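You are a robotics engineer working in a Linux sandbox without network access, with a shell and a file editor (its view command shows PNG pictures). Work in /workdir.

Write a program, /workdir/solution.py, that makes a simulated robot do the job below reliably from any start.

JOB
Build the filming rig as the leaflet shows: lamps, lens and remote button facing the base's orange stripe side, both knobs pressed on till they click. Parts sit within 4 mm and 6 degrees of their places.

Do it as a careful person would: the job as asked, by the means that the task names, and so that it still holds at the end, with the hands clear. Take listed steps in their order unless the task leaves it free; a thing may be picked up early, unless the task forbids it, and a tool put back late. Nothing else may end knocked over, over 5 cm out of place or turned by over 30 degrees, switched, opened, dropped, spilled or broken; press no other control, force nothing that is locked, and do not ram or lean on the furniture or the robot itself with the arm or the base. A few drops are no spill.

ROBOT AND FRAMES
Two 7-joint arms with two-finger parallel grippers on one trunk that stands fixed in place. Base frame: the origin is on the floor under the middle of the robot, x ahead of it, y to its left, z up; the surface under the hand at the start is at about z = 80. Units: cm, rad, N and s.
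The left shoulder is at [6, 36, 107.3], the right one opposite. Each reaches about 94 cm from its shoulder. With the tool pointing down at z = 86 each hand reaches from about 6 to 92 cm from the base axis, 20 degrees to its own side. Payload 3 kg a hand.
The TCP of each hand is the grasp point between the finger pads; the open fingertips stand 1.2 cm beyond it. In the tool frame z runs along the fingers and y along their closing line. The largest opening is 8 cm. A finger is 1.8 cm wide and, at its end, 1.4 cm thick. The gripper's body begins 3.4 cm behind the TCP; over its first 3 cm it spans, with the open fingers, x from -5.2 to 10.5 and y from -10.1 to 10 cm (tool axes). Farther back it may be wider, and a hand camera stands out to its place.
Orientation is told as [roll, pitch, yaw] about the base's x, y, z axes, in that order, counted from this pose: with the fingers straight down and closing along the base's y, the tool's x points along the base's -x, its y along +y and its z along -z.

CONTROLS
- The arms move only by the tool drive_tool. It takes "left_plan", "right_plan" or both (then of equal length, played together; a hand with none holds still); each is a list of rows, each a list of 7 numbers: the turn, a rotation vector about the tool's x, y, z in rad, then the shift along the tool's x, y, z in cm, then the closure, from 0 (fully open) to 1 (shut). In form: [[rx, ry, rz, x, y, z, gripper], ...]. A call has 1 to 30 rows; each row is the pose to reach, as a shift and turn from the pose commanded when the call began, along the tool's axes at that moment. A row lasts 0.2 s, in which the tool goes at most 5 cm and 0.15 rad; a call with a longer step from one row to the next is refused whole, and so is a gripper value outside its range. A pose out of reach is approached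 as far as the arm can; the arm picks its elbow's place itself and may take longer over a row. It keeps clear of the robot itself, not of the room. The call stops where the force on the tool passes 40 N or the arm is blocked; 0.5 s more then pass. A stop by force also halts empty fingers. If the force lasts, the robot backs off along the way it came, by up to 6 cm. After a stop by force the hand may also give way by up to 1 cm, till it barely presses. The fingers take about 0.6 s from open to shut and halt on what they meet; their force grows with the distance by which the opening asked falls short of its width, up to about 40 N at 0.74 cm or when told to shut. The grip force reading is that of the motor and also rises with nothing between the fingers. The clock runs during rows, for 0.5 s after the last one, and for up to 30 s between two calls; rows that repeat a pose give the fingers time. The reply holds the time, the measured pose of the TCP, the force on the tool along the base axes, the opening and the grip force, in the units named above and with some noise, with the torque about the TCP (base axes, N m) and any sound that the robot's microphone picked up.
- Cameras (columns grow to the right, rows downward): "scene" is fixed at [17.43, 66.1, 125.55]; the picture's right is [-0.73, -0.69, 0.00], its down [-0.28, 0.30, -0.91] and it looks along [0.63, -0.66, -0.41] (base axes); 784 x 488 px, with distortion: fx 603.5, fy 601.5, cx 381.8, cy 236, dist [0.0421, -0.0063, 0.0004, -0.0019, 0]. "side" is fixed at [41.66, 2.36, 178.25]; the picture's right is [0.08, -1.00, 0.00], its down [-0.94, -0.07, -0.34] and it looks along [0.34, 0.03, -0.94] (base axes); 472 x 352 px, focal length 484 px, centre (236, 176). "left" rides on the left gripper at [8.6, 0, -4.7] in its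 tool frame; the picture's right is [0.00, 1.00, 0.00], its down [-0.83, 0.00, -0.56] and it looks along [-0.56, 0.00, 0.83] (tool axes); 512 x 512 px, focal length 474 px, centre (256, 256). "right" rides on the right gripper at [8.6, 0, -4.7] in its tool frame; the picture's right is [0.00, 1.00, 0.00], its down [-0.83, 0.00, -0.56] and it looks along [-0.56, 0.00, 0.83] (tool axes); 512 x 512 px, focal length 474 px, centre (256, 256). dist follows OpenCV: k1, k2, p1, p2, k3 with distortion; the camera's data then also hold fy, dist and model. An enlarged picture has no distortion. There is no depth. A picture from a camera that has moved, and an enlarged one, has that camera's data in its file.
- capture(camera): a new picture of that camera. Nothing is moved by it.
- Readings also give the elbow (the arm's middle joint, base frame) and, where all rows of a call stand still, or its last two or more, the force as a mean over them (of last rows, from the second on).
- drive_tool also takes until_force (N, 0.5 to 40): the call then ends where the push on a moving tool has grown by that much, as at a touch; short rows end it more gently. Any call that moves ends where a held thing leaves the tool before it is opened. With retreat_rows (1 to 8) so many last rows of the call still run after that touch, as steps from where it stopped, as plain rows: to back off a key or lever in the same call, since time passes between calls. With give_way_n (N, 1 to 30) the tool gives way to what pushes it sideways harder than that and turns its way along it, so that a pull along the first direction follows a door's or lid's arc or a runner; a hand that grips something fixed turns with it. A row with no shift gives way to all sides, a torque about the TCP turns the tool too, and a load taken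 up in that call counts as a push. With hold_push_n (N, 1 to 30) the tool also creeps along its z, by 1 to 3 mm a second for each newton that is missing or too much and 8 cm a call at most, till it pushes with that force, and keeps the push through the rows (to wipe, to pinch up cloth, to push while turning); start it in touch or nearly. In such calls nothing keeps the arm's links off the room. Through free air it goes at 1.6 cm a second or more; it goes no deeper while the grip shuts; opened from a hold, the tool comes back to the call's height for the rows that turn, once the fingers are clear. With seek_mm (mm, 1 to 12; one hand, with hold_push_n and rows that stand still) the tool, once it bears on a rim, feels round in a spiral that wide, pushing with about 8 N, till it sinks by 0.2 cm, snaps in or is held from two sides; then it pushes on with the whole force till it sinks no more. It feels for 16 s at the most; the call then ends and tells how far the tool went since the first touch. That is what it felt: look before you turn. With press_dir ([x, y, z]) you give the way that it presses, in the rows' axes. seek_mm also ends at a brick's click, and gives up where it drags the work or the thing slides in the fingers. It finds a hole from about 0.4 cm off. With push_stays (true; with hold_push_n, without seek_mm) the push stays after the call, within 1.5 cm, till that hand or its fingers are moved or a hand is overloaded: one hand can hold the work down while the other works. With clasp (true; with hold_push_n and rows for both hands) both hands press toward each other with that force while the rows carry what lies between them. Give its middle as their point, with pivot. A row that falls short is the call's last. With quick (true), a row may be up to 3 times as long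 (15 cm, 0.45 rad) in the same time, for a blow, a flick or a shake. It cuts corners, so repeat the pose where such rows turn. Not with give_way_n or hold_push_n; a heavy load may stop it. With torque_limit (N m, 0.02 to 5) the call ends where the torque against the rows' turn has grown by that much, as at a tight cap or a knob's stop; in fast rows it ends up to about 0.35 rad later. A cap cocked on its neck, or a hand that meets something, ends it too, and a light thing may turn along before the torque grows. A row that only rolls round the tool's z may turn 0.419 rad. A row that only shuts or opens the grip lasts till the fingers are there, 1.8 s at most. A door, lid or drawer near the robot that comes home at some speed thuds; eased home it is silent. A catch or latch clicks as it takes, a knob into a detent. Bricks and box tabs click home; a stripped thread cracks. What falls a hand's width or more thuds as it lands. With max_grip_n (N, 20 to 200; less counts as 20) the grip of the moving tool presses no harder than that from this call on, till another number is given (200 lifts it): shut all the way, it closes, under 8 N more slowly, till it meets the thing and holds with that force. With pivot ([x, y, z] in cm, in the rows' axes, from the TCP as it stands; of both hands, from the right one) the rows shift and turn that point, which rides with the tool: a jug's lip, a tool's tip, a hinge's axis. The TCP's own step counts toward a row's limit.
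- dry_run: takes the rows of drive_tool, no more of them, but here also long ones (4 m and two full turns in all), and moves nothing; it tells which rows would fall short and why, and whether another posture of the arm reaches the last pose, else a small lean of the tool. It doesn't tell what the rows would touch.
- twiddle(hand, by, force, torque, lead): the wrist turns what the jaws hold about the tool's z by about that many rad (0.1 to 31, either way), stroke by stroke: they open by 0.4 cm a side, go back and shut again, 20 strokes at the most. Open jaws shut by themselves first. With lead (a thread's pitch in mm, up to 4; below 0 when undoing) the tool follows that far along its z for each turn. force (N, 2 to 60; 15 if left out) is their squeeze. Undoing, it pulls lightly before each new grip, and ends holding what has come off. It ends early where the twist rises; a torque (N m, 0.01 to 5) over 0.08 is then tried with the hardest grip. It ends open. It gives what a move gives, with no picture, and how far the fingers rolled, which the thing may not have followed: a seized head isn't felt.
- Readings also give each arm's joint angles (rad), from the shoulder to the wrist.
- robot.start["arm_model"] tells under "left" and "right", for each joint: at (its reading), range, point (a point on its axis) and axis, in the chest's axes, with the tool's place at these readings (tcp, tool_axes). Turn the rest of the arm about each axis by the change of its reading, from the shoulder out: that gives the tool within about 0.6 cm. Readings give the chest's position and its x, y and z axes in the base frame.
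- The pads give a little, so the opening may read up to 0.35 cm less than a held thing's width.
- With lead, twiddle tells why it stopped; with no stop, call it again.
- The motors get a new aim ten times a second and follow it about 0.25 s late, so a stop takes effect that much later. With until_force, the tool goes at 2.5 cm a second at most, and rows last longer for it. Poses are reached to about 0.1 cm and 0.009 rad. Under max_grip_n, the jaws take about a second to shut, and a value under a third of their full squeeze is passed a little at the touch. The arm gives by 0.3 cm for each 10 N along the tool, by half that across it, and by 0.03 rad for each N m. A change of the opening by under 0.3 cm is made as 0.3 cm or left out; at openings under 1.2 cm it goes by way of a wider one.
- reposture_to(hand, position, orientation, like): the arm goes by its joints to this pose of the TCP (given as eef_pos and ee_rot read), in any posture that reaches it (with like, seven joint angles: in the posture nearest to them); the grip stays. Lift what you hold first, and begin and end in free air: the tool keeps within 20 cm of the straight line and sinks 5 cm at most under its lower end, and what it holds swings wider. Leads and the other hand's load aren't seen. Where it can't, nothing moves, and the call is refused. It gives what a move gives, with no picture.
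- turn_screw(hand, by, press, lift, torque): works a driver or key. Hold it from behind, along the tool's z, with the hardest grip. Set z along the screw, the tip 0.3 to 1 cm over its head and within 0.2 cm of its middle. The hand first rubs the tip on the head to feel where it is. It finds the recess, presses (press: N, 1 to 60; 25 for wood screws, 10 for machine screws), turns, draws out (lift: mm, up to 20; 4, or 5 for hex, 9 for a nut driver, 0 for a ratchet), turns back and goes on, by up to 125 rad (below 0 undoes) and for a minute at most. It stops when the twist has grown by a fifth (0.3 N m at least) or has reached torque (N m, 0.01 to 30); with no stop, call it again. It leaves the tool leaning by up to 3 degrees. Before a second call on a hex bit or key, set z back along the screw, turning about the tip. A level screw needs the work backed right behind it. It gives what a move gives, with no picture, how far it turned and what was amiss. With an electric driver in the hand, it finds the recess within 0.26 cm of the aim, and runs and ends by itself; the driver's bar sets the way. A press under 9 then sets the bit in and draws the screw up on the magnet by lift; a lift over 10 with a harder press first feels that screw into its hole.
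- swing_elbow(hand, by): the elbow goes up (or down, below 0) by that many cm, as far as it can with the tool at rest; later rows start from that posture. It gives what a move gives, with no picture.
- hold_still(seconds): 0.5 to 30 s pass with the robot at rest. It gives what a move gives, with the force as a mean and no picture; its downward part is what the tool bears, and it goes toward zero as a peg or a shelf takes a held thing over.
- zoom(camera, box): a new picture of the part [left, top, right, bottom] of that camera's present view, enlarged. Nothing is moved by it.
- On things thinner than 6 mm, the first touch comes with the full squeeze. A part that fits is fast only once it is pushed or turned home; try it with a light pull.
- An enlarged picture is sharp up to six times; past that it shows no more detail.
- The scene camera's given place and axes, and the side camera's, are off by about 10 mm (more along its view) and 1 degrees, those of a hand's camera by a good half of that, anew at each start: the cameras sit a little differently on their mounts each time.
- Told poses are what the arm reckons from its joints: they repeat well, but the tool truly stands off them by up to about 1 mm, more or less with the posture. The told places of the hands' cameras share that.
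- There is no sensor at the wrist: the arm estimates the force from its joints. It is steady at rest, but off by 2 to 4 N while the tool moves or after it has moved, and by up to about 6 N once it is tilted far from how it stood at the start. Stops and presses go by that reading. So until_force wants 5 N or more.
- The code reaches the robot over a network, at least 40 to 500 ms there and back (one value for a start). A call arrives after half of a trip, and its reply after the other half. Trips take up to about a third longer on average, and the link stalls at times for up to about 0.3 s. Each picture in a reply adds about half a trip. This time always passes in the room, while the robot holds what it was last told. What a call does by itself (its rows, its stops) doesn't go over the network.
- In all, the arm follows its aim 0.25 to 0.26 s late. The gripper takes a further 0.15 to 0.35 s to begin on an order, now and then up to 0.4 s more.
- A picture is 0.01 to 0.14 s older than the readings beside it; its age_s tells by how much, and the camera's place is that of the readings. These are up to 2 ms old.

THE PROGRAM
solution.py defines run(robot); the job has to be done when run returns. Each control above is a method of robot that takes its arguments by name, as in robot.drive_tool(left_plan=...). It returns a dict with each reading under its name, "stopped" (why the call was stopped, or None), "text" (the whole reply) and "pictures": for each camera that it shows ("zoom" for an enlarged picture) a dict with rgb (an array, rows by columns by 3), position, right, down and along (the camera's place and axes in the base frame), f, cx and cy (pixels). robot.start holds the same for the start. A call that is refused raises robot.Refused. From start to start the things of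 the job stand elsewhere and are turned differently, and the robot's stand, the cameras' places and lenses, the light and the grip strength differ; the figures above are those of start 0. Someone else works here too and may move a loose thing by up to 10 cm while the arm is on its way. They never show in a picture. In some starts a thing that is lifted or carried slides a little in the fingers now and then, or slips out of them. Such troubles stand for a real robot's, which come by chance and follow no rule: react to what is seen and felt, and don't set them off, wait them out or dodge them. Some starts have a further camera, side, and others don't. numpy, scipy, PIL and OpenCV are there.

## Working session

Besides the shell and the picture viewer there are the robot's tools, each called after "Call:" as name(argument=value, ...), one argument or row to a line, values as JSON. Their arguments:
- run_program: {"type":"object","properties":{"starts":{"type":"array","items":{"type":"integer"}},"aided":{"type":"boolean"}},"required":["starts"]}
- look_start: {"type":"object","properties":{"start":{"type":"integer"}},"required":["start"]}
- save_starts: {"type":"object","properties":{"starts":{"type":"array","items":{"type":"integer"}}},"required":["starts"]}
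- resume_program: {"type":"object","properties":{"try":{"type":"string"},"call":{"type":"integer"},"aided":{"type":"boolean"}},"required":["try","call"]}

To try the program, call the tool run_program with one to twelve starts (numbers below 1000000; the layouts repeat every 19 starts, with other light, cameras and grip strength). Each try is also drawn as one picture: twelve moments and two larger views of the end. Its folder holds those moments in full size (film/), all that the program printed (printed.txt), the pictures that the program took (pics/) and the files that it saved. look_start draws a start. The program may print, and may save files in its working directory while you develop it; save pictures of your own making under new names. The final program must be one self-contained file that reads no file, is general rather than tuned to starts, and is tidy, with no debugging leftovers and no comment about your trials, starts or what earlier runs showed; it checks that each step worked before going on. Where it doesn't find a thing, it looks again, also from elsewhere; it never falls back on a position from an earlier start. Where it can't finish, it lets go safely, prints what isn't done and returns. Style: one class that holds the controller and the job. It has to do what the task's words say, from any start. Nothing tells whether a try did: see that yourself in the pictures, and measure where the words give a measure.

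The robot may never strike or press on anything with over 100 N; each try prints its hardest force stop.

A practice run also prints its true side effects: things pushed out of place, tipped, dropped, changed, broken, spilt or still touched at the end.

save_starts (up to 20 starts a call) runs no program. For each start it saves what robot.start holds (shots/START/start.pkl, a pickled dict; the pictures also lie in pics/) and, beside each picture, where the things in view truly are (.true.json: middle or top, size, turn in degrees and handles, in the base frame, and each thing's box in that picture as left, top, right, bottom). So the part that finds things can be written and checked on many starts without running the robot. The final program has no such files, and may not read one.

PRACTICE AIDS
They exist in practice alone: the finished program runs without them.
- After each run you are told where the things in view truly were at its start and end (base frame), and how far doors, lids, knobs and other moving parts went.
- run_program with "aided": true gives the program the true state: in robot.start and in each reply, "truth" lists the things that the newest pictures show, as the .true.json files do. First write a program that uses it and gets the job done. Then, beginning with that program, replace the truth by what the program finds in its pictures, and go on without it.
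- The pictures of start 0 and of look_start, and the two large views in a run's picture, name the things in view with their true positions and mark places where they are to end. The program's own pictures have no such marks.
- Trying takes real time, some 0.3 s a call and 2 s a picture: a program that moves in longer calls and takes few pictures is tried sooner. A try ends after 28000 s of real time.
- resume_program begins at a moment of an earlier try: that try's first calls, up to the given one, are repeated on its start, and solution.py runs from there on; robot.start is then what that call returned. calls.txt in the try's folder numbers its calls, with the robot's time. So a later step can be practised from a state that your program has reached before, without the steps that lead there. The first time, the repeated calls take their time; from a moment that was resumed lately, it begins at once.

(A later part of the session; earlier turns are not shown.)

```bash
cd /workdir && cat src/c_vision.py
```

```text
# ---------------------------------------------------------------- vision

RANDOM = np.random.default_rng(0)
OUTLOOKS = unit(RANDOM.standard_normal((300, 3)))
RESTS = turn(np.pi / 2 * np.array([0 * X, X, -X, Y, -Y, 2 * X]))
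UPRIGHT, FLAT, ASKEW = RESTS[:1], RESTS[[0, 0, *range(6)]], frame(Rotation.random(500, 0).as_matrix())
DRIFT = doubt(0.04, 0.002)


def picture_from(data):
    """Prepares a picture: its gradient less the soft shading, the distance to edges by direction, and its colours."""
    soft = cv2.GaussianBlur(data['rgb'].astype(np.float32), (0, 0), 0.8)
    unruled = np.sqrt(np.minimum(cv2.morphologyEx(soft, cv2.MORPH_CLOSE, np.ones((5, 5))), 1.13 * soft) + 20)
    slope = np.array([cv2.Sobel(unruled, cv2.CV_32F, *order, scale=2.75) for order in ((1, 0), (0, 1))])
    shading = np.array([cv2.GaussianBlur(g, (0, 0), 4) for g in slope])
    gx, gy = slope * np.clip(1 - (slope * shading).sum(0) / ((slope ** 2).sum(0) + 1e-6), 0, 1)
    size = np.hypot(gx, gy)
    grain = float(np.median(size.max(2)))
    dx, dy = (np.take_along_axis(g, size.argmax(2)[..., None], 2)[..., 0] for g in (gx, gy))
    ridges = cv2.Canny(*(np.int16(100 * g) for g in (dx, dy)), 300 * grain + 70, 450 * grain + 100, L2gradient=True)
    heading = np.arctan2(dx, -dy) * 8 / np.pi
    distance = [cv2.distanceTransform(np.uint8((ridges == 0) | (np.abs((heading - k + 4) % 8 - 4) > 1.1)),
                                      cv2.DIST_L2, 3) for k in range(8)]
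    red, green, blue = np.log(soft + 8).transpose(2, 0, 1)
    hue = np.array([red - green, blue - green, np.log(soft.max(2) / 100 + 0.08)])
    leeway = np.float32([0.05, 0.07, 0.2])[:, None, None]
    colours = [1 / (1 + (((hue - np.clip(hue, bounds[::2], bounds[1::2])) / leeway) ** 2).sum(0))
               for bounds in np.float32(COLOUR_RANGES)[..., None, None]]
    framed = np.pad(np.ones(np.subtract(ridges.shape, 8), bool), 4)
    return Record(gx=gx, gy=gy, grain=grain, bold=np.uint8(size.max(2) > 9), distance=np.array(distance),
                  colours=np.array(colours), glare=0.7 * (soft.max(2) > 215), framed=framed, free=framed, fingers=[],
                  lens=np.array([[data['f'], 0, data['cx'] - 0.5], [0, data['f'], data['cy'] - 0.5], Z]), f=data['f'])


def project(picture, points):
    """Pixels and depths of points in the robot's frame."""
    rays = apply(inverse(picture.camera), points) @ picture.lens.T
    depth = np.maximum(rays[:, 2], 0.1)
    return rays[:, :2] / depth[:, None], depth


def cell(picture, column, row):
    """The index of a pixel in the flattened picture; what lies outside lands on the border, out of the frame."""
    height, width = picture.free.shape
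    return np.int32(np.clip(row + 0.5, 0, height - 1)) * width + np.int32(np.clip(column + 0.5, 0, width - 1))


def shown(picture, points, others=()):
    """Which points does the picture show, given the other things that may stand in between?"""
    clear = picture.framed.take(cell(picture, *project(picture, points)[0].T))
    eye, target = picture.camera[:3, 3], points.mean(0) if len(points) else 0 * X
    for other in (*picture.fingers, *others):
        local = inverse(other.pose)
        aside = norm(np.cross(apply(other.pose, other.form.middle) - eye, unit(target - eye)))
        if clear.any() and aside < norm(other.form.half) + norm(points - target).max():
            clear[clear] = ~hidden(apply(local, points[clear]), apply(local, eye), other.form.solids).any(1)
    return clear


def steps_across(picture, points, tangents, reach):
    """Looks across edge samples, within reach, for the strongest steps in brightness or colour.

    Gives how each sample's offset grows as it is moved, the pixels to a cm, and the steps' offsets and strengths.
    """
    pixels, depth = project(picture, points)
    along = unit(project(picture, points + 0.01 * tangents)[0] - pixels)
    normal, scale = along[:, ::-1] * [1, -1], picture.f / depth
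    span = int(np.clip(reach * np.median(scale), 3, 40)) + 1
    grid = pixels[:, None] + np.arange(-span, span + 1)[:, None] * normal[:, None]
    grids = [np.float32(grid + k * along[:, None]) for k in (-1.5, 0, 1.5)]
    gx, gy = (sum(cv2.remap(g, at, None, cv2.INTER_LINEAR) for at in grids) / 3 for g in (picture.gx, picture.gy))
    nx, ny = normal.T[:, :, None, None]
    step, aslant = norm(gx * nx + gy * ny), norm(gx * ny - gy * nx)
    before, middle, after = step[:, :-2], step[:, 1:-1], step[:, 2:]
    peak = np.maximum(middle - 2 * aslant[:, 1:-1] - 1.5 * picture.grain, 0) * (middle > before) * (middle >= after)
    offset = np.arange(1 - span, span) + 0.5 * (before - after) / np.minimum(before - 2 * middle + after, -1e-6)
    best = np.argsort(-peak, 1)[:, :5]
    peak, offset = np.take_along_axis(peak, best, 1), np.take_along_axis(offset, best, 1)
    push = np.c_[normal, dot(normal, picture.lens[:2, 2] - pixels) / picture.f] @ picture.camera[:3, :3].T
    return push, scale, np.where(peak > 0, offset, 0) / scale[:, None], peak / (peak + 2)


def fit(picture, form, pose, belief, others=(), reaches=(0.15, 0.08, 0.05)):
    """Draws a pose onto the picture's edges, held by the belief's pose and covariance. None if too little shows.

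    A seventh unknown lets the form swell a little, so that its apparent size isn't trusted beyond its known size.
    """
    stiffness = np.diag(np.r_[np.zeros(6), (norm(form.half) / 0.02) ** 2])
    stiffness[:6, :6] = inverse(belief.cov)
    for reach in reaches:
        rows = edges_seen(form, apply(inverse(pose), picture.camera[:3, 3]))
        whole, rows = rows[:, 6].sum(), rows[shown(picture, apply(pose, rows[:, :3]), others)]
        if len(rows) < 10:
            return None
        arm, tangents, outward = np.array([rows[:, :3], rows[:, 3:6], rows[:, :3] - form.middle]) @ pose[:3, :3].T
        push, scale, offsets, strengths = steps_across(picture, arm + pose[:3, 3], tangents, 1.5 * reach)
        slopes = np.c_[push, np.cross(arm, push), dot(outward, push)]
        strain, change = np.r_[difference(pose, belief.pose), 0], np.zeros(7)
        for tightness in (1, 0.85, 0.7, 0.6, 0.5):
            width = np.maximum(reach * tightness, 1.4 / scale)[:, None]
            votes = strengths / (1 + (2 * (offsets - (slopes @ change)[:, None]) / width) ** 2) ** 2
            best = np.arange(len(rows)), votes.argmax(1)
            weights = votes[best] * rows[:, 6] / (0.03 ** 2 + (0.7 / scale) ** 2)
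            information = slopes.T @ (slopes * weights[:, None]) + stiffness
            change = np.linalg.solve(information, slopes.T @ (weights * offsets[best]) - stiffness @ strain)
        pose = nudge(pose, change)
    misses = (offsets - (slopes @ change)[:, None]) / np.maximum(0.06, 1.3 / scale)[:, None]
    edge = np.average((np.minimum(2 * strengths, 1) / (1 + misses ** 4)).max(1), weights=rows[:, 6])
    quality, strain = edge * colour_match(picture, form, pose, others), difference(pose, belief.pose)
    surprise, seen = strain @ stiffness[:6, :6] @ strain, rows[:, 6].sum()
    return Record(form=form, pose=pose, cov=inverse(information)[:6, :6], share=seen / whole, quality=quality,
                  surprise=surprise, evidence=seen * (quality - 0.3) - 0.3 * surprise)


def colour_match(picture, form, pose, others):
    """How well the faces in view have their colours, from 0.1 to 1; small marks weigh more than their area."""
    skin = skin_seen(form, apply(inverse(pose), picture.camera[:3, 3]))
    skin = skin[shown(picture, apply(pose, skin[:, :3]), others)]
    colours, cells = np.int32(skin[:, 3]), cell(picture, *project(picture, apply(pose, skin[:, :3]))[0].T)
    weights = skin[:, 4] / (np.bincount(colours, skin[:, 4])[colours] + 3) ** 0.3
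    matched = np.maximum(picture.colours.take(colours * picture.free.size + cells), picture.glare.take(cells)) @ weights
    return 0.1 + 0.9 * (matched + 0.2) / (weights.sum() + 0.4)


def aspects(form):
    """For each outlook: 40 edge points, the same a little along their edges, and 20 skin points; and their colours."""
    def thinned(rows, count):
        total = np.cumsum(rows[:, -1]) / rows[:, -1].sum()
        return rows[np.searchsorted(total, (np.arange(count) + 0.5) / count)]

    if form.aspects is None:
        eyes = form.middle + 30 * OUTLOOKS
        edges = np.array([thinned(edges_seen(form, eye), 40) for eye in eyes])
        skin = np.array([thinned(skin_seen(form, eye), 20) for eye in eyes])
        points = np.concatenate([edges[..., :3], edges[..., :3] + 0.05 * edges[..., 3:6], skin[..., :3]], 1)
        form.aspects = np.float32(np.insert(points, 3, 1, 2).transpose(0, 2, 1).copy()), np.int32(skin[..., 3])
    return form.aspects


def likeness(picture, form, poses, slack):
    """A quick score, from 0 to 1, of how well each pose matches the picture to within slack (cm)."""
    if len(poses) > 1000:
        return np.concatenate([likeness(picture, form, half, slack) for half in np.array_split(poses, 2)])
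    points, colours = aspects(form)
    relative = inverse(picture.camera) @ poses
    outlook = (np.float32(inverse(relative)[:, :3, 3] - form.middle) @ np.float32(OUTLOOKS.T)).argmax(1)
    column, row, depth = (np.float32(picture.lens @ relative[:, :3]) @ points[outlook]).transpose(1, 0, 2)
    depth = np.maximum(depth, 1)
    column, row = column / depth, row / depth
    cells = cell(picture, column, row)
    free = picture.free.take(cells)
    heading = np.int32(np.arctan2(row[:, 40:80] - row[:, :40], column[:, 40:80] - column[:, :40]) * 8 / np.pi + 8.5) & 7
    miss = picture.distance.take(heading * picture.free.size + cells[:, :40]) / (1 + slack * picture.f / depth[:, :40])
    colour = picture.colours.take(colours[outlook] * picture.free.size + cells[:, 80:])
    return (np.where(free[:, :40], 1 / (1 + miss * miss), 0.35).mean(1)
            * (0.2 + 0.8 * np.where(free[:, 80:], colour, 0.5).mean(1)))


def distinct(form, poses, scores, count, gap):
    """The best poses, none within gap of a better one."""
    marks, scores, chosen = apply(poses, form.middle + np.diag(form.half)), np.array(scores), []
    while len(chosen) < count and scores.max() > 0:
        chosen.append(scores.argmax())
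        scores[norm(marks - marks[chosen[-1]]).max(1) < gap] = 0
    return poses[chosen]


def home_in(pictures, form, poses, step, count):
    """Climbs from the likeliest poses by random nudges of covariance step. Returns the distinct tops, best first."""
    poses = distinct(form, poses, sum(likeness(p, form, poses, 0.25) for p in pictures), count, 0.4)
    for size, slack in ((1, 0.2), (0.7, 0.14), (0.45, 0.1), (0.25, 0.05)):
        changes = size * RANDOM.standard_normal((len(poses), 70, 6)) @ np.linalg.cholesky(step).T
        changes[:, 0] = 0
        trials = nudge(poses[:, None], changes)
        scores = sum(likeness(p, form, trials.reshape(-1, 4, 4), slack) for p in pictures).reshape(len(poses), -1)
        poses = trials[np.arange(len(poses)), scores.argmax(1)]
    return distinct(form, poses, scores.max(1), count, 0.15)


def observe(picture, form, belief, others=()):
    """The best fit of a form near where it is believed to be, or None if too little of that place shows."""
    first = fit(picture, form, belief.pose, belief, others, (0.3, 0.15, 0.08, 0.05))
    if first is None:
        return None
    poses = nudge(belief.pose, 1.3 * RANDOM.standard_normal((1500, 6)) @ np.linalg.cholesky(belief.cov).T)
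    fits = [fit(picture, form, pose, belief, others) for pose in home_in([picture], form, poses, belief.cov / 6, 8)[:3]]
    return max([first] + [found for found in fits if found and found.surprise < 20], key=lambda found: found.evidence)


def inside(thing, points):
    return within(thing.form.solids, apply(inverse(thing.pose), points))


def resting(form, picture, pixels, floor, rests):
    """Poses of the form in one of the rests on the floor (z), randomly turned, with its middle on these pixels."""
    count = len(pixels)
    rays = np.c_[pixels, np.ones(count)] @ (picture.camera[:3, :3] @ inverse(picture.lens)).T
    rest = rests[RANDOM.integers(len(rests), size=count)]
    drop = floor + np.abs(rest[:, 2, :3]) @ form.half - picture.camera[2, 3]
    middles = picture.camera[:3, 3] + rays * (drop / np.minimum(rays[:, 2], -0.2))[:, None]
    return shift(middles) @ turn(np.outer(RANDOM.uniform(0, 2 * np.pi, count), Z)) @ rest @ shift(-form.middle)


def silhouette(picture, pose, solids):
    """Which pixels do these boxes cover?"""
    mask = np.zeros(picture.free.shape, np.uint8)
    for solid in solids:
        pixels, depth = project(picture, apply(pose, solid[:3] + solid[3:] * CORNERS))
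        if depth.min() > 1:
            cv2.fillConvexPoly(mask, cv2.convexHull(np.int32(pixels + 0.5)), 1)
    return mask > 0


def unexplained(picture, others):
    """The picture with its colours faded where it shows a part that is already known."""
    known = np.zeros_like(picture.free)
    for other in others:
        if other.form.half.max() < 8:
            known |= silhouette(picture, other.pose, other.form.solids)
    return Record(**{**vars(picture), 'colours': picture.colours * np.float32(1 - 0.7 * known)})


def leads(picture, form, floor, rests, allowed):
    """The few spots where a picture is most like the form, among those with its colour and near a bold edge."""
    colour = np.bincount(np.int32(form.skin[:, 6])).argmax()
    reach = int(2.5 * np.median(form.half) * picture.f / (picture.camera[2, 3] - floor)) + 10
    likely = cv2.dilate(np.uint8(cv2.blur(picture.colours[colour], (5, 5)) > 0.5), np.ones((9, 9)))
    pixels = np.argwhere(likely * cv2.dilate(picture.bold, np.ones((reach, reach))) * picture.free)[:, ::-1]
    pixels = pixels[RANDOM.integers(max(len(pixels), 1), size=min(16000, 8 * len(pixels)))]
    poses = resting(form, picture, pixels, floor, rests)
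    middles = poses[:, :3] @ np.r_[form.middle, 1]
    poses, middles = poses[allowed(middles)], middles[allowed(middles)]
    scores, seeds = likeness(picture, form, poses, 0.3), []
    while len(seeds) < 16 and scores.max(initial=0) > 0.2:
        seeds.append(scores.argmax())
        scores *= np.where(norm(middles - middles[seeds[-1]]) < 2, 0.85, 1)
        scores[seeds] = 0
    if not seeds:
        return []
    poses = home_in([picture], form, poses[seeds], stride(form), 16)
    return [Record(middle=apply(pose, form.middle), score=score, picture=picture)
            for pose, score in zip(poses, likeness(picture, form, poses, 0.1))]


def stride(form):
    return doubt((0.3, 0.3, 0.2), (0.05, 0.05, 0.35 / norm(form.half[:2])), -form.middle)


def confirm(pictures, form, pose, others):
    """Refines a guess through all pictures, and sums up how well those that ought to show it bear it out."""
    place = Record(form=form, pose=pose, cov=doubt(0.25, 0.06, -form.middle), evidence=0, quality=0)
    shares = 0.2
    for picture in pictures:
        found = fit(picture, form, place.pose, place, others, (0.25, 0.12, 0.06))
        if found and found.share > 0.2:
            place.evidence += found.evidence
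            place.quality += (found.quality - place.quality) * found.share / (shares + found.share)
            shares += found.share
            if found.quality > 0.35:
                place.pose, place.cov = found.pose, found.cov + DRIFT
    return place


def best_way_round(pictures, form, poses, others):
    """The best of these poses, or of its half turns about the form's main solid, which may look much alike."""
    def best_of(guesses):
        return max((confirm(pictures, form, pose, others) for pose in guesses), key=lambda place: place.evidence)

    flips = shift(form.solids[0, :3]) @ turn(np.pi * np.array([0 * X, X, Y, Z])) @ shift(-form.solids[0, :3])
    return best_of(best_of(poses).pose @ flips)


def search(pictures, form, floor, others, rests, allowed=lambda middles: middles[:, 0] > 0):
    """Places where the pictures may show the form, best first, leaving aside the other things."""
    pictures = [unexplained(picture, others) for picture in pictures]
    spots = sorted((spot for p in pictures for spot in leads(p, form, floor, rests, allowed)), key=lambda s: -s.score)
    tried, places = [], []
    for spot in spots:
        if len(places) < 6 and spot.score > 0.65 * spots[0].score and all(norm(spot.middle - t) > 1.2 for t in tried):
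            pixel, depth = project(spot.picture, spot.middle[None])
            pixels = pixel + RANDOM.standard_normal((4000, 2)) * max(0.6, form.half.max() / 8) * spot.picture.f / depth
            views = [p for p in pictures if p.free.take(cell(p, *project(p, spot.middle[None])[0].T))]
            poses = resting(form, spot.picture, pixels, floor, rests)
            poses = home_in(views or [spot.picture], form, poses, stride(form), 16)
            places.append(best_way_round(pictures, form, poses[:2], others))
            tried += [spot.middle, apply(places[-1].pose, form.middle)]
    return sorted(places, key=lambda place: -place.evidence)
```

```bash
cd /workdir && cat src/d_plan.py
```

```text
# ---------------------------------------------------------------- the parts' handling and the leaflet's steps

def handling(turns, *grips, racked=False, either_end=False, squeeze=None):
    """turns: in how many yaws the part is the same. A grip is (closing axis, width, offsets across, heights)."""
    return Record(turns=turns, grips=grips, racked=racked, either_end=either_end, squeeze=squeeze)


ROUND = 12
FILTER = handling(2, (X, 0.3, (0, 0.8, -0.8), (7.9, 7.5)), (Y, 2.4, (0, 0.3, -0.3, 1.13, -1.13), (7.2, 7.5, 6.8)),
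                  racked=True)
PARTS = {
    'battery': handling(2, (Y, 3.8, (0.35, -0.35, 0.7, -0.7), (4.3, 4.6)), (X, 1.6, (0,), (4.2,))),
    'knob': handling(ROUND, (Y, 1.8, (0, 0.62, -0.62), (1.45, 1.7, 0.9))),
    'windshield': handling(ROUND, (Y, 3.4, (0,), (3.3,)), squeeze=0.52),
    'blue filter': FILTER,
    'orange filter': FILTER,
    'lamp': handling(1, (Y, 5.6, (0,), (5,)), (X, 2.6, (0, 1.2, -1.2), (5, 5.8))),
    'cradle': handling(2, (Y, 6.2, (0,), (3, 3.4, 3.8)), (X, 3.6, (0, 1.5, -1.5), (3, 3.4, 3.8))),
    'camera': handling(1, (Y, 5.38, (0, 0.3, -0.3), (3.4,)), (X, 2.78, (-1.55,), (3.7,))),
    'long post': handling(4, (Y, 1.58, (0, 0.7, -0.7), (9.3,)), racked=True, either_end=True),
    'short post': handling(4, (Y, 1.58, (0, 0.7, -0.7), (5.9, 6.6)), racked=True, either_end=True),
    'remote': handling(1, (Y, 3, (0, 0.88, -0.88), (4.2,)), racked=True),
    'microphone': handling(ROUND, (Y, 1.8, (0, 0.62, -0.62), (5.9,)), racked=True),
}


def joint(name, kind, parent, seat, depth, rise=0, aside=0, clicks=False):
    """A part's seat is its origin in its parent's frame, and depth is how far it slides in.

    Where it has to pass down beside the parent, it does so from rise over its seat, and so far aside along x.
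    """
    return Record(name=name, kind=kind, parent=parent, seat=shift(seat), depth=depth, rise=rise or depth + 1,
                  aside=aside, clicks=clicks)


STEPS = [
    joint('microphone', 'microphone', 'base', (-2.6, 5.6, 1.6), 2),
    joint('remote', 'remote', 'base', (-2.6, -5.6, 1.6), 1.6),
    joint('windshield', 'windshield', 'microphone', (0, 0, 4.5), 2.8),
    joint('right post', 'long post', 'base', (1.8, -11, 1.6), 2.4),
    joint('short post', 'short post', 'base', (1.8, 0, 1.6), 2.4),
    joint('left post', 'long post', 'base', (1.8, 11, 1.6), 2.4),
    joint('cradle', 'cradle', 'short post', (0, 0, 5.2), 1.8),
    joint('camera', 'camera', 'cradle', (0, 0, 2.27), 1.23),
    joint('right lamp', 'lamp', 'right post', (0, 0, 8.8), 2.2),
    joint('left lamp', 'lamp', 'left post', (0, 0, 8.8), 2.2),
    joint('right battery', 'battery', 'right lamp', (2.165, 0, 0.4), 2.4, rise=6.5, aside=0.5),
    joint('left battery', 'battery', 'left lamp', (2.165, 0, 0.4), 2.4, rise=6.5, aside=0.5),
    joint('orange filter', 'orange filter', 'left lamp', (-1.53, 0, 0.38), 5.8),
    joint('blue filter', 'blue filter', 'right lamp', (-1.53, 0, 0.38), 5.8),
    joint('right knob', 'knob', 'right lamp', (0.1, 0, 6.2), 0.8, clicks=True),
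    joint('left knob', 'knob', 'left lamp', (0.1, 0, 6.2), 0.8, clicks=True),
]


# ---------------------------------------------------------------- reach and clearance

DOWN = frame(np.diag([-1, 1, -1]))
SLACK = np.repeat([0.06, 0.005], 3)
LEANS = np.radians([0, 7, 15, 24, 34, 45, 56, 66, 78, 90, 112, 124, 135, 146, 180])
LEANS = np.r_[LEANS, -LEANS[1:-1]]


def surroundings(mat):
    """The table under the mat, the leaflet that leans behind it, and the wall."""
    return [Record(form=boxes(spans), pose=mat @ pose) for pose, spans in (
        (np.eye(4), (80, 120, (-9, -0.5))), (shift(17 * X) @ turn(0.4 * Y), ((0, 9), 28, (0, 32))),
        (shift(27 * X), ((0, 9), 120, (0, 90))))]


def clearance(poses, form, things, enough=2.5):
    """For each pose of a form, its least gap to the things, up to enough; not above 0 where they collide."""
    def near(offsets, spans):
        return np.nonzero((np.abs(offsets) - spans).max(-1) < enough)

    gaps, rotations, mine = np.full(len(poses), enough), poses[:, :3, :3], form.solids
    centres, spans = apply(poses, mine[:, :3]), mine[:, 3:] @ np.abs(rotations).transpose(0, 2, 1)
    for thing in things:
        theirs, their_axes = thing.form.solids, thing.pose[:3, :3]
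        which, box = near(centres - apply(thing.pose, thing.form.middle), spans + np.abs(their_axes) @ thing.form.half)
        offsets = apply(inverse(thing.pose), centres[which, box])[:, None] - theirs[:, :3]
        own = rotations[which].transpose(0, 2, 1) @ their_axes
        pair, other = near(offsets, mine[box, None, 3:] @ np.abs(own) + theirs[:, 3:])
        own = own[pair]
        axes = np.concatenate([own, 0 * own + np.eye(3), *(unit(np.cross(own, axis)) for axis in (X, Y, Z))], 1)
        apart = (np.abs(axes @ offsets[pair, other, :, None]) - np.abs(axes) @ theirs[other, 3:, None]
                 - np.abs(axes @ own.transpose(0, 2, 1)) @ mine[box[pair], 3:, None])
        np.minimum.at(gaps, which[pair], apart.max((1, 2), initial=-9))
    return gaps


def spare_reach(hand, tools):
    """How much farther the arm could stretch at these poses of the tool."""
    approach = tools[..., :3, 2]
    wrist = tools[..., :3, 3] - 20.7 * approach - hand.shoulder
    return 71.9 - np.hypot(dot(wrist, approach), norm(np.cross(wrist, approach)) - 8.8)


def within_reach(hand, tools, spare=0.8):
    """The poses, drawn toward the shoulder as far as is needed."""
    for _ in range(3):
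        inward = unit((hand.shoulder - tools[..., :3, 3]) * [1, 1, 0])
        tools = shift(inward * np.maximum(spare - spare_reach(hand, tools), 0)[..., None]) @ tools
    return tools


def bearing(hand, tools):
    """The tool's lean from straight down (a rotation vector), its yaw, and how far that is from mid wrist range."""
    approach, outward = tools[..., :3, 2], tools[..., :3, 3] - 20.7 * tools[..., :3, 2] - hand.shoulder
    lean = tipping(-Z, approach)
    upright = turn(-lean) @ tools
    middle = np.arctan2(outward[..., 1], outward[..., 0]) - hand.side * np.pi / 4
    wound = (np.arctan2(-upright[..., 1, 0], -upright[..., 0, 0]) - middle + np.pi) % (2 * np.pi) - np.pi
    return lean, middle + wound, wound


def path(hand, stops, pace=4.6, spin=0.125):
    """Poses from the first stop through the others, pace and spin apart at most, keeping the wrist in its range."""
    lean, yaw, _ = bearing(hand, np.array(stops))
    knots = np.c_[np.array(stops)[:, :3, 3], lean, yaw]
    legs = np.diff(knots, axis=0)
    turns = np.hypot(norm(legs[:, 3:6]), legs[:, 6]) + norm(legs[:, 3:6]) * np.minimum(np.abs(legs[:, 6]), 0.3)
    counts = np.ceil(np.maximum(norm(legs[:, :3]) / pace, turns / spin) + 1e-6).astype(int)
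    rows = np.concatenate([np.linspace(a, b, n + 1)[1:] for a, b, n in zip(knots, knots[1:], counts)])
    return shift(rows[:, :3]) @ turn(rows[:, 3:6]) @ turn(np.outer(rows[:, 6], Z)) @ DOWN


def raised(pose, height):
    return shift(np.multiply.outer(height, Z)) @ pose


def symmetries(kind):
    yaws = turn(np.outer(np.arange(PARTS[kind].turns) * 2 * np.pi / PARTS[kind].turns, Z))
    middle = SHAPES[kind].middle
    over = shift(middle) @ turn(np.pi * X) @ shift(-middle)
    return np.r_[yaws, over @ yaws] if PARTS[kind].either_end else yaws


def nearest_alike(kind, pose, wanted):
    """The same part in the same place, its frame turned as near to wanted as its symmetry allows."""
    if PARTS[kind].turns == ROUND:
        across = inverse(pose) @ wanted
        return pose @ turn(Z * np.arctan2(across[1, 0] - across[0, 1], across[0, 0] + across[1, 1]))
    alike = pose @ symmetries(kind)
    return alike[norm(difference(alike, wanted)[:, 3:]).argmin()]


def way_to_hold(kind, axis, width, poses, costs):
    """Keeps those poses of the tool, in the part's frame, at which the pads bear on the part and nothing else does."""
    part = Record(form=SHAPES[kind], pose=np.eye(4))
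    pads = apply(poses, np.array([[x, 0, z] for x in (-0.5, 0, 0.5) for z in (-0.3, 0.2, 0.7, 1.1)]))
    bearing_on = (inside(part, pads + (width / 2 - 0.1) * axis) & inside(part, pads - (width / 2 - 0.1) * axis)).sum(1)
    fits = (clearance(poses, hand_form(width + 0.4, width + 1), [part]) > 0.1) & (bearing_on > 1)
    return Record(width=width, poses=poses[fits], costs=(costs + 2 / (bearing_on + 0.1))[fits])


def grasps(kind):
    """The usual ways to hold a part: for each grip its width, and the tool's poses on the part with their costs."""
    for rank, (axis, width, offsets, heights) in enumerate(PARTS[kind].grips):
        poses, costs = [], []
        for offset, height, lean, closing in itertools.product(offsets, heights, LEANS, (axis, -axis)):
            level = height if abs(lean) < 1.6 else 2 * SHAPES[kind].middle[2] - height
            poses.append(shift(offset * np.cross(axis, Z) + level * Z) @ turn(lean * axis)
                         @ frame(np.c_[np.cross(Z, closing), closing, -Z]))
            costs.append(0.4 * rank + 0.6 * abs(offset) + 0.6 * abs(height - heights[0]))
        yield way_to_hold(kind, axis, width, np.array(poses), costs)


def odd_grasps(kind):
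    """Ways to hold a part anywhere and from any side, for when it lies where the usual ones fail."""
    form, turns = SHAPES[kind], PARTS[kind].turns
    ends = [turn(roll * Z) @ shift(-back * Z) for roll in (0, np.pi) for back in (0, 0.6 if turns == ROUND else 0.9)]
    for (middle, half), k in itertools.product(form.solids[:2].reshape(-1, 2, 3), range(turns > 2, 3)):
        across, axis, approach = np.roll(np.eye(3), 1 - k, 0)
        reach = np.maximum(half - 0.4, 0) * (1 - axis) * (Z if turns == ROUND else 1)
        points = middle + list(itertools.product(*(np.linspace(-r, r, 1 + 2 * int(r / 2 + 0.9)) for r in reach)))
        spins = turn(np.outer(np.arange(24) * np.pi / 12, axis)) @ frame(np.c_[across, axis, approach])
        poses = (shift(points)[:, None, None] @ spins[:, None] @ ends).reshape(-1, 4, 4)
        if half.min() > 0.1 and half[k] < 3.3:
            yield way_to_hold(kind, axis, 2 * half[k], poses, 2 + 0.3 * norm(poses[:, :3, 3] - form.middle))


def efforts(hands, places, way, wanted, obstacles, rise, lean_cost):
    """The cost, by hand, place and grasp, of holding a part there and of lifting it by rise; infinite if it can't.

    wanted tells, by hand and grasp, which are worth the reckoning.
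    """
    chosen = wanted.any(0)
    tools = (places[:, None] @ way.poses[chosen]).reshape(-1, 4, 4)
    costs = np.zeros((len(hands), len(tools)))
    for cost, hand, worth in zip(costs, hands, np.tile(wanted[:, chosen], len(places))):
        spare = np.minimum(spare_reach(hand, tools), spare_reach(hand, raised(tools, rise)))
        lean, _, wound = bearing(hand, tools)
        cost += (lean_cost * dot(lean, lean) + 0.7 * np.exp(np.minimum(1 - spare, 5)) + (wound / 2.3) ** 8
                 + 0.1 * np.abs(wound - hand.side * np.pi / 4))
        cost[(spare < 0.4) | (norm(lean) > 1.65) | (np.abs(wound) > 2.7) | ~worth] = np.inf
    gaps, form = np.where(np.isfinite(costs).any(0), 1.5, -1), hand_form(way.width, way.width + 1.2)
    for swept in (tools, tools @ shift(-2 * Z), tools @ shift(-4.5 * Z), raised(tools, rise)):
        able = gaps > -0.15
        gaps[able] = np.minimum(gaps[able], clearance(swept[able], form, obstacles, 1.5))
    totals = np.full((len(hands), len(places), len(chosen)), np.inf)
    costs += np.where(gaps > -0.15, 0.2 / np.maximum(gaps, 0.1) + 50 * np.maximum(0.11 - gaps, 0), np.inf)
    totals[..., chosen] = costs.reshape(len(hands), len(places), -1)
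    return totals
```

```bash
cd /workdir && sed -n 1,400p src/e_job.py
```

```text
# ---------------------------------------------------------------- the robot and the job

class RigBuilder:
    """Drives the arms, keeps the map of where things are, and works through the steps.

    Whatever goes amiss raises RuntimeError; build then looks at how things stand and plans on from there.
    """

    def __init__(self, robot):
        self.robot, self.reading = robot, robot.start
        self.hands = [self.new_hand('left', 1), self.new_hand('right', -1)]
        self.working = self.hands[1]
        self.things, self.rig, self.racks, self.room = [], {}, [], []
        self.failed_moves, self.mirages = [], []
        self.floor, self.mat, self.clicks = 80.5, None, 0

    # ------------------------------------------------------------ arms

    def new_hand(self, name, side):
        hand = Record(name=name, side=side, opening=8, load=None, grip=None, span=0)
        hand.aim = self.tool(hand)
        hand.mount = hand.eye = inverse(hand.aim) @ self.camera_pose(self.robot.start['pictures'][name])
        chest = frame(np.transpose(self.reading['chest axes']), self.reading['chest position'])
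        hand.shoulder = apply(chest, np.array(self.reading['arm_model'][name]['point'][0]))
        hand.home = shift([40, side * 45, 114]) @ DOWN
        return hand

    @staticmethod
    def camera_pose(data):
        axes = Rotation.from_matrix(np.c_[data['right'], data['down'], data['along']])
        return frame(axes.as_matrix(), data['position'])

    def tool(self, hand):
        rotation = Rotation.from_euler('xyz', self.reading[f'{hand.name}_ee_rot']).as_matrix()
        return frame(rotation, self.reading[f'{hand.name}_eef_pos']) @ DOWN

    def width(self, hand):
        return self.reading[f'{hand.name}_grip_width']

    def rows(self, hand, poses):
        steps = difference(inverse(hand.aim) @ poses, np.eye(4))
        for before, turned in zip(steps[:, 3:], steps[1:, 3:]):
            if norm(turned - before) > np.pi:
                turned -= 2 * np.pi * unit(turned)
        closure = np.full(len(steps), 1 - np.clip(hand.opening / 8, 0, 1))
        return {f'{hand.name}_plan': np.c_[steps[:, 3:], steps[:, :3], closure].tolist()}

    def drive(self, hand, poses, **options):
        """Sends the tool through the poses, one a row. False if it was stopped on the way."""
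        arrived = True
        while len(poses) and arrived:
            count = np.argmax(np.r_[norm(difference(poses[:30], hand.aim)[:, 3:]), 9] > 2.2)
            self.reading = self.robot.drive_tool(**self.rows(hand, poses[:count]), **options)
            self.clicks += bool(re.search('heard:.*(snap|click)', self.reading['text']))
            arrived = not self.reading['stopped'] and 'out of reach' not in self.reading['text']
            hand.aim, poses = poses[count - 1] if arrived else self.tool(hand), poses[count:]
            if hand.load:
                self.mind_load(hand)
        return arrived

    def mind_load(self, hand):
        part = hand.load
        part.pose = self.tool(hand) @ hand.grip
        if self.width(hand) < 0.6 * hand.span - 0.05 or 'left the tool' in (self.reading['stopped'] or ''):
            hand.load, part.lost = None, True
            raise RuntimeError(f'the {part.kind} slipped out of the fingers')

    def glide(self, hand, *stops, pace=4.6, settle=0):
        if not self.drive(hand, path(hand, [hand.aim, *stops, *stops[-1:] * settle], pace)):
            raise RuntimeError(f'the {hand.name} hand was stopped on its way')

    def feel(self, hand, goal, force, pace=0.3, settle=0):
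        """Moves straight to goal until the tool meets that force. False if it did."""
        return self.drive(hand, path(hand, [hand.aim, goal, *[goal] * settle], pace), until_force=force)

    def jaws(self, hand, opening):
        hand.opening = min(opening, 8)
        self.drive(hand, hand.aim[None])

    def known(self, *but):
        return [thing for thing in self.things if not thing.lost and all(thing is not other for other in but)]

    def gaps(self, hand, tools):
        obstacles, width = self.known(hand.load) + self.room, self.width(hand)
        if not hand.load:
            return clearance(tools, hand_form(*sorted([width, hand.opening])), obstacles)
        return np.minimum(clearance(tools, hand_form(width, width), obstacles),
                          clearance(tools @ hand.grip, hand.load.form, obstacles))

    def switch_to(self, hand):
        if self.working is not hand:
            self.travel(self.working, self.working.home, 0)
            self.working = hand

    def travel(self, hand, goal, settle=2):
        """Takes the hand to goal by the lowest way that is clear, once the other hand is out of the way."""
        self.switch_to(hand)
        ends, routes = np.array([hand.aim, within_reach(hand, goal)]), []
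        at_ends = np.minimum(self.gaps(hand, ends) - 0.15, 2)
        for lift in (None, 0, 2, 4, 7, 10, 14, 18):
            over = [] if lift is None else within_reach(hand, raised(ends, ends[:, 2, 3].max() + lift - ends[:, 2, 3]))
            poses = path(hand, [ends[0], *over, ends[1]], 1, 0.06)
            wanted = (at_ends + 0.15 * norm(poses[:, None, :3, 3] - ends[:, :3, 3])).min(1)
            routes.append(((self.gaps(hand, poses) - np.minimum(wanted, 2)).min(), [*over, ends[1]]))
            if routes[-1][0] > 0:
                break
        self.glide(hand, *max(routes, key=lambda route: route[0])[1], settle=settle)

    def unwind(self, hand):
        """Takes the hand home and the arm back to its first posture, if its upper arm has wound itself round."""
        joints = f'{hand.name}_joint angles'
        if abs(self.reading[joints][2]) > 1.5:
            self.drive(hand, path(hand, [hand.aim, within_reach(hand, raised(hand.aim, 114 - hand.aim[2, 3]))]))
            self.drive(hand, path(hand, [hand.aim, hand.home]))
            self.reading = self.robot.reposture_to(hand=hand.name, position=hand.home[:3, 3].tolist(),
                                                   orientation=[0, 0, 0], like=self.robot.start[joints])
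            hand.aim = hand.home

    def can_follow(self, hand, stops):
        self.switch_to(hand)
        self.unwind(hand)
        poses = path(hand, [hand.aim, *stops], 60, 0.8)
        return 'every row is in reach' in self.robot.dry_run(**self.rows(hand, poses))['text']

    # ------------------------------------------------------------ looking

    def look(self, hand):
        data = self.robot.zoom(camera=hand.name, box=[0, 0, 512, 512])['pictures']['zoom']
        picture = picture_from(data)
        picture.hand, picture.opening = hand, self.width(hand)
        picture.tool = self.camera_pose(data) @ inverse(hand.mount)
        hand.aim = nudge(picture.tool, np.clip(difference(hand.aim, picture.tool) / 2, -SLACK, SLACK))
        return self.located(picture)

    @staticmethod
    def located(picture):
        """Gives the picture its camera's place, and marks what the fingers hide."""
        fingers = boxes(*finger_boxes(picture.opening, picture.opening + 0.1))
        picture.camera, picture.fingers = picture.tool @ picture.hand.eye, [Record(form=fingers, pose=picture.tool)]
        picture.free = picture.framed & ~silhouette(picture, picture.tool, fingers.solids)
        return picture

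    def view(self, hand, point, yaw, pitch, distance, opening=8):
        """A picture of point from this far, with the tool turned by yaw and pitch (degrees)."""
        tool = turn(np.radians(yaw) * Z) @ turn(np.radians(pitch) * Y) @ DOWN
        camera = tool @ hand.eye
        hand.opening = opening
        self.travel(hand, shift(point - distance * camera[:3, 2] - camera[:3, 3]) @ tool)
        return self.look(hand)

    def add(self, kind, pose, cov, lost=False):
        self.things.append(Record(kind=kind, form=SHAPES[kind], pose=pose, cov=cov, lost=lost, step=None))
        return self.things[-1]

    def survey(self):
        """Finds the base, calibrates both hand cameras on it, and finds all else."""
        pictures, base = [], None
        for hand in self.hands:
            side = hand.side
            pictures += [self.view(hand, np.array([54, side * y - 3, self.floor]), 0, 8, 48) for y in (33, 6)]
            if not base:
                place = self.find_base(hand, pictures)
                base = self.rig['base'] = self.add('base', place.pose, place.cov)
            for point, yaw, pitch, distance, opening in (((0, 0, 0), 40, -5, 36, 4.5), ((0, 0, 0), -55, 5, 36, 4.5),
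                                                         ((-1, 25, 3), -65, 0, 40, 8), ((-1, 27, 3), 35, 0, 40, 8)):
                point = apply(base.pose, np.multiply(point, [1, side, 1]))
                pictures.append(self.view(hand, point, side * yaw, pitch, distance, opening))
        self.calibrate(base, pictures)
        pictures = [self.located(picture) for picture in pictures]
        self.find_mat(base, pictures)
        pictures = [picture for picture in pictures if picture.opening > 6]
        for kind in ('narrow rack', 'wide rack'):
            places = search(pictures, SHAPES[kind], self.floor, self.things, UPRIGHT, self.in_front)
            self.racks += [self.add(kind, place.pose, place.cov) for place in places[:1] if place.quality > 0.4]
        for step in STEPS:
            self.add(step.kind, base.pose, base.cov, lost=True)
        for kind, part in PARTS.items():
            if part.racked:
                self.pick_out(kind, pictures, 0.38, (0.4, UPRIGHT, self.in_rack))
            self.pick_out(kind, pictures, 0.38, (0, FLAT if kind in ('battery', 'knob') else UPRIGHT, self.in_front))

    def find_base(self, hand, pictures):
        for y in (-10, 15, -30, 35, None):
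            places = search(pictures, SHAPES['base'], self.floor, [], UPRIGHT)
            if places and places[0].quality > 0.42:
                return places[0]
            if y is not None:
                pictures = [self.view(hand, np.array([72, y, self.floor]), 0, 0, 50)]
        raise RuntimeError('the base is not to be seen')

    def calibrate(self, base, pictures):
        """Fits the cameras' mounts and the base's pose to how the base and the fingers appear in the pictures."""
        flat = shift([*base.pose[:2, 3], self.floor]) @ turn(Z * np.arctan2(base.pose[1, 0], base.pose[0, 0]))
        spread = np.array([1, 1, 1, 0.01, 0.01, 0.01] * 2 + [9, 9, 0.5, 0.002, 0.002, 1])
        change = np.zeros(18)

        def strain(change):
            eyes = {hand.name: nudge(hand.mount, part) for hand, part in zip(self.hands, np.split(change, 3))}
            misses = [whiten @ difference(picture.tool @ eyes[picture.hand.name] @ relative,
                                          nudge(flat, change[12:]) if is_base else picture.tool)
                      for picture, is_base, relative, whiten in sightings]
            return np.concatenate([change / spread, *misses])

        for base_doubt, finger_doubt in ((0.9, None), (0.25, 0.35), (0.15, 0.1)):
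            sightings = []
            for picture in pictures:
                picture.camera, picture.free, picture.fingers = picture.tool @ picture.hand.eye, picture.framed, []
                beliefs = [(base.form, base.pose, doubt(base_doubt, 0.015), doubt(0.05, 0.0015))]
                if finger_doubt and picture.opening < 6:
                    beliefs.append((fingertips(picture.opening), picture.tool, doubt(finger_doubt, 0.01),
                                    doubt(0.01, 0.01)))
                for form, pose, cov, noise in beliefs:
                    found = observe(picture, form, Record(pose=pose, cov=cov))
                    if found and found.quality > 0.5 and found.share > 0.4:
                        sightings.append((picture, form is base.form, inverse(picture.camera) @ found.pose,
                                          inverse(np.linalg.cholesky(found.cov + noise))))
            change = least_squares(strain, change, x_scale=spread, loss='soft_l1', f_scale=2).x
            for hand, part in zip(self.hands, np.split(change, 3)):
                hand.eye = nudge(hand.mount, part)
            base.pose, base.cov = nudge(flat, change[12:]), doubt(0.04, 0.002)
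        if any(sum(entry[0].hand is hand for entry in sightings) < 3 for hand in self.hands):
            raise RuntimeError('the hand cameras could not be calibrated')
        self.floor = base.pose[2, 3]

    def find_mat(self, base, pictures):
        mat = self.mat = Record(form=SHAPES['mat'], pose=base.pose, cov=doubt((1.5, 1.5, 0.01), (0.001, 0.001, 0.02)))
        for picture in pictures:
            found = fit(picture, mat.form, mat.pose, mat, [base], (1.5, 0.8, 0.4, 0.2))
            if found:
                mat.pose, mat.cov = found.pose, found.cov + doubt((0.3, 0.3, 0.001), 0.0005)
        self.room = [mat, *surroundings(mat.pose)]

    def in_front(self, points):
        return (apply(inverse(self.mat.pose), points)[..., 0] < 21) & (points[..., 0] > 25)

    def in_rack(self, points):
        lowered = points * [1, 1, 0] + (self.floor + 1) * Z
        return np.any([inside(rack, lowered) for rack in self.racks] + [points[..., 0] < 0], 0)

    def support(self, point):
        """The height of the mat or the table under a point."""
        return self.floor if inside(self.mat, point * [1, 1, 0] + (self.floor - 0.25) * Z) else self.floor - 0.5

    def pick_out(self, kind, pictures, least, *guesses):
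        """Gives the lost parts of a kind the best places that the pictures bear out, if of the least quality.

        A guess tells how high over the mat to search, in which rests, and where.
        """
        missing = [thing for thing in self.things if thing.kind == kind and thing.lost]
        places = [place for height, rests, allowed in guesses if missing
                  for place in search(pictures, SHAPES[kind], self.floor + height, self.known(), rests, allowed)]
        for place in sorted(places, key=lambda place: -place.evidence * (1 if abs(place.pose[2, 2]) > 0.9 else 0.6)):
            place.kind, middle = kind, apply(place.pose, place.form.middle)
            disproved = sum(other == kind and norm(middle - spot) < 1.5 for other, spot in self.mirages)
            self.settle(place)
            if missing and place.quality > least + 0.15 * disproved and self.could_rest(place):
                part = missing.pop(0)
                part.pose, part.cov, part.lost = place.pose, place.cov, False

    def could_rest(self, part):
        """Does a part, so placed, lie on the mat or the table or lean on something, and pass through nothing?"""
        middle, solid = apply(part.pose, part.form.middle), self.known(*self.racks * PARTS[part.kind].racked)
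        low = middle[2] - self.support(middle) < part.form.half[np.abs(part.pose[2, :3]).argmax()] + 0.8
        return clearance(part.pose[None], part.form, solid) > -0.7 and (
            low or clearance(part.pose[None], part.form, self.known()) < 0.4)

    def settle(self, part):
        """Where a loose part lies about flat on the mat or the table, or stands in a rack, takes it to be exactly so."""
        if PARTS[part.kind].turns == ROUND and norm(part.pose[:2, 2]) > 0.1:
            part.pose = part.pose @ turn(Z * np.arctan2(part.pose[2, 1], part.pose[2, 0]))
        upward, middle = np.abs(part.pose[2, :3]).argmax(), apply(part.pose, part.form.middle)
        racked = PARTS[part.kind].racked and upward == 2 and self.in_rack(middle)
        miss = np.r_[self.support(middle) + 0.4 * racked + part.form.half[upward] - middle[2],
                     np.cross(part.pose[:3, upward], Z)[:2] * np.sign(part.pose[2, upward])]
        slopes = np.array([np.r_[Z, np.cross(middle - part.pose[:3, 3], Z)], np.r_[0 * X, X], np.r_[0 * X, Y]])
        spread = slopes @ part.cov @ slopes.T + np.diag([0.04, *[0.05 if racked else 0.004] * 2]) ** 2
        if abs(miss[0]) < 0.3 + 2 * spread[0, 0] ** 0.5 and norm(miss[1:]) < 0.04 + 3 * norm(np.diag(spread)[1:] ** 0.5):
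            gain = part.cov @ slopes.T @ inverse(spread)
            part.pose, part.cov = nudge(part.pose, gain @ miss), part.cov - gain @ slopes @ part.cov

    def track(self, picture, thing, *doubts):
        """Brings a thing's pose up to date, with those of the parts that it bears, looking wider by each doubt in turn.

        False if it isn't there, None if too little of its place shows.
        """
        best = None
        for cov in doubts:
            found = observe(picture, thing.form, Record(pose=thing.pose, cov=cov), self.known(thing))
            if found and found.share > 0.15 and (not best or found.quality > max(best.quality + 0.15, 0.5)):
                best = found
            if not best or best.quality > 0.7:
                break
        if best and best.quality > 0.38:
            self.carry_along(thing, best.pose @ inverse(thing.pose))
            thing.cov = best.cov
        return best and bool(best.quality > 0.38)

    def carry_along(self, thing, motion):
        thing.pose = motion @ thing.pose
        for part in self.things:
            if part.step and self.rig.get(part.step.parent) is thing:
                self.carry_along(part, motion)

    def track_rig(self, picture, parent):
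        """Tracks the base, and then the part of the rig that is to bear another."""
        base = self.rig['base']
        seen = self.track(picture, base, doubt(0.08, 0.002), doubt((0.8, 0.8, 0.08), (0.002, 0.002, 0.06)))
        if parent is base:
            return seen
        return self.track(picture, parent, parent.cov + doubt(0.05, 0.012), doubt(0.2, 0.025))

    def track_load(self, picture, hand):
        """Measures how the part sits in the fingers, where it may have slid or swung about their closing line."""
        part, axes = hand.load, np.kron(np.eye(2), picture.tool[:3, :3])
        part.pose = picture.tool @ hand.grip
        if PARTS[part.kind].squeeze:
            unsquash = np.diag([1, hand.span / (picture.opening + 0.08), 1, 1])
            picture = Record(**{**vars(picture), 'camera': picture.tool @ unsquash @ hand.eye})
        seen = self.track(picture, part, *(
            axes @ doubt((slide, 0.04, slide), (0.015, swing, 0.015), hand.grip[:3, 3]) @ axes.T
            for slide, swing in ((0.12, 0.03), (0.6, 0.2), (0.6, 0.7))))
        hand.grip = inverse(picture.tool) @ part.pose
        return seen

    def disprove(self, part):
        part.lost = True
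        self.mirages.append((part.kind, apply(part.pose, part.form.middle)))

    def find_again(self, part):
        """Looks for a lost part around where it was last known, then over the whole table."""
        last, middle = apply(part.pose, part.form.middle), self.mat.pose[:3, 3]
        spots = [(last, (-40, 30))] + [(middle + [x, y, 0], (-30, 30)) for x in (0, -22) for y in (0, 28, -28)]
        spots.sort(key=lambda spot: norm(spot[0] - last))
        guesses = [(0, FLAT, self.in_front), (1.8, FLAT, self.in_front), (0, ASKEW, self.in_front),
                   (1.5, ASKEW, self.in_front)]
        pictures = []
        for point, yaws in spots:
            hand = self.hands[int(point[1] < 0)]
            pictures += [self.view(hand, np.r_[point[:2], self.floor], hand.side * yaw, 0, 40) for yaw in yaws]
            self.pick_out(part.kind, pictures[-2:], 0.5, *guesses)
            self.find_in_seat(part, pictures[-2:])
            if not part.lost:
                return self.check_around(part, pictures[-2:])
        self.pick_out(part.kind, pictures, 0.36, *guesses)
        if part.lost:
            raise LookupError(f'the {part.kind} is not to be found')

    def find_in_seat(self, part, pictures):
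        """Looks whether a lost part sits in or on one of its seats."""
        for step, height in itertools.product(self.open_steps(), (0, 0.5, 1)):
            if part.lost and step.kind == part.kind and step.parent in self.rig:
                seat = raised(self.rig[step.parent].pose @ step.seat, height * step.depth)
                place = confirm(pictures, part.form, seat, self.known())
                if place.quality > 0.55:
                    part.pose, part.cov, part.lost = place.pose, place.cov, False

    def check_around(self, part, pictures):
        """Looks whether the loose parts near one that fell or was moved are still where they were."""
        for other in self.known(part):
            if other.kind in PARTS and not other.step and norm(other.pose[:3, 3] - part.pose[:3, 3]) < 12:
                seen = [self.track(picture, other, other.cov + doubt(0.1, 0.02), doubt(0.5, 0.1)) for picture in pictures]
                other.lost = seen == [False, False]

    def is_seated(self, part, step):
        seat = self.rig[step.parent].pose @ step.seat
        miss = difference(nearest_alike(part.kind, part.pose, seat), seat)
        return norm(miss[:3]) < 0.55 and norm(miss[3:]) < 0.14

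    def inspect(self):
        """Looks at the rig from two sides, and strikes off the steps whose parts are not in their seats."""
        base, hand = self.rig['base'], self.working
        pictures = [self.view(hand, apply(base.pose, np.array([0, y, 8])), -10 * y, 0, 36) for y in (5, -5)]
        if not any([self.track_rig(picture, base) for picture in pictures]):
            self.carry_along(base, self.find_base(hand, pictures).pose @ inverse(base.pose))
        sightings = {step.name: [self.track(picture, self.rig[step.name], doubt(0.1, 0.025), doubt((0.3, 0.3, 1), 0.08))
                                 for picture in pictures] for step in STEPS
                     if step.name in self.rig and not step.clicks and not (step.parent == 'base' and self.bears(step))}
        for name, seen in reversed(sightings.items()):
            part = self.rig[name]
            if not self.bears(part.step):
                part.lost = False in seen and not any(seen)
                if part.lost or not self.is_seated(part, part.step):
                    part.step = None
                    del self.rig[name]

    def bears(self, step):
        return any(other.parent == step.name and other.name in self.rig for other in STEPS)

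    # ------------------------------------------------------------ planning

    def free_spots(self, part):
        """Spots on the mat and the table, in front of the base, with room for the part."""
        spots = apply(self.mat.pose, np.array([[x, y, 0] for y in (0, 11, -11, 22, -22) for x in (-9.5, -20)]))
        room = boxes((*[norm(part.form.half[:2])] * 2, (0, 9)))
        spots = spots[np.argsort(clearance(shift(spots), room, self.known(part)) < 1, kind='stable')[:4]]
        return [np.r_[spot[:2], self.support(spot)] for spot in spots]

    def stations(self, part, step):
        """Where a part can be put down to be taken anew: each a joint or None, the part's poses there, and a cost."""
        form, turns = part.form, PARTS[part.kind].turns
```

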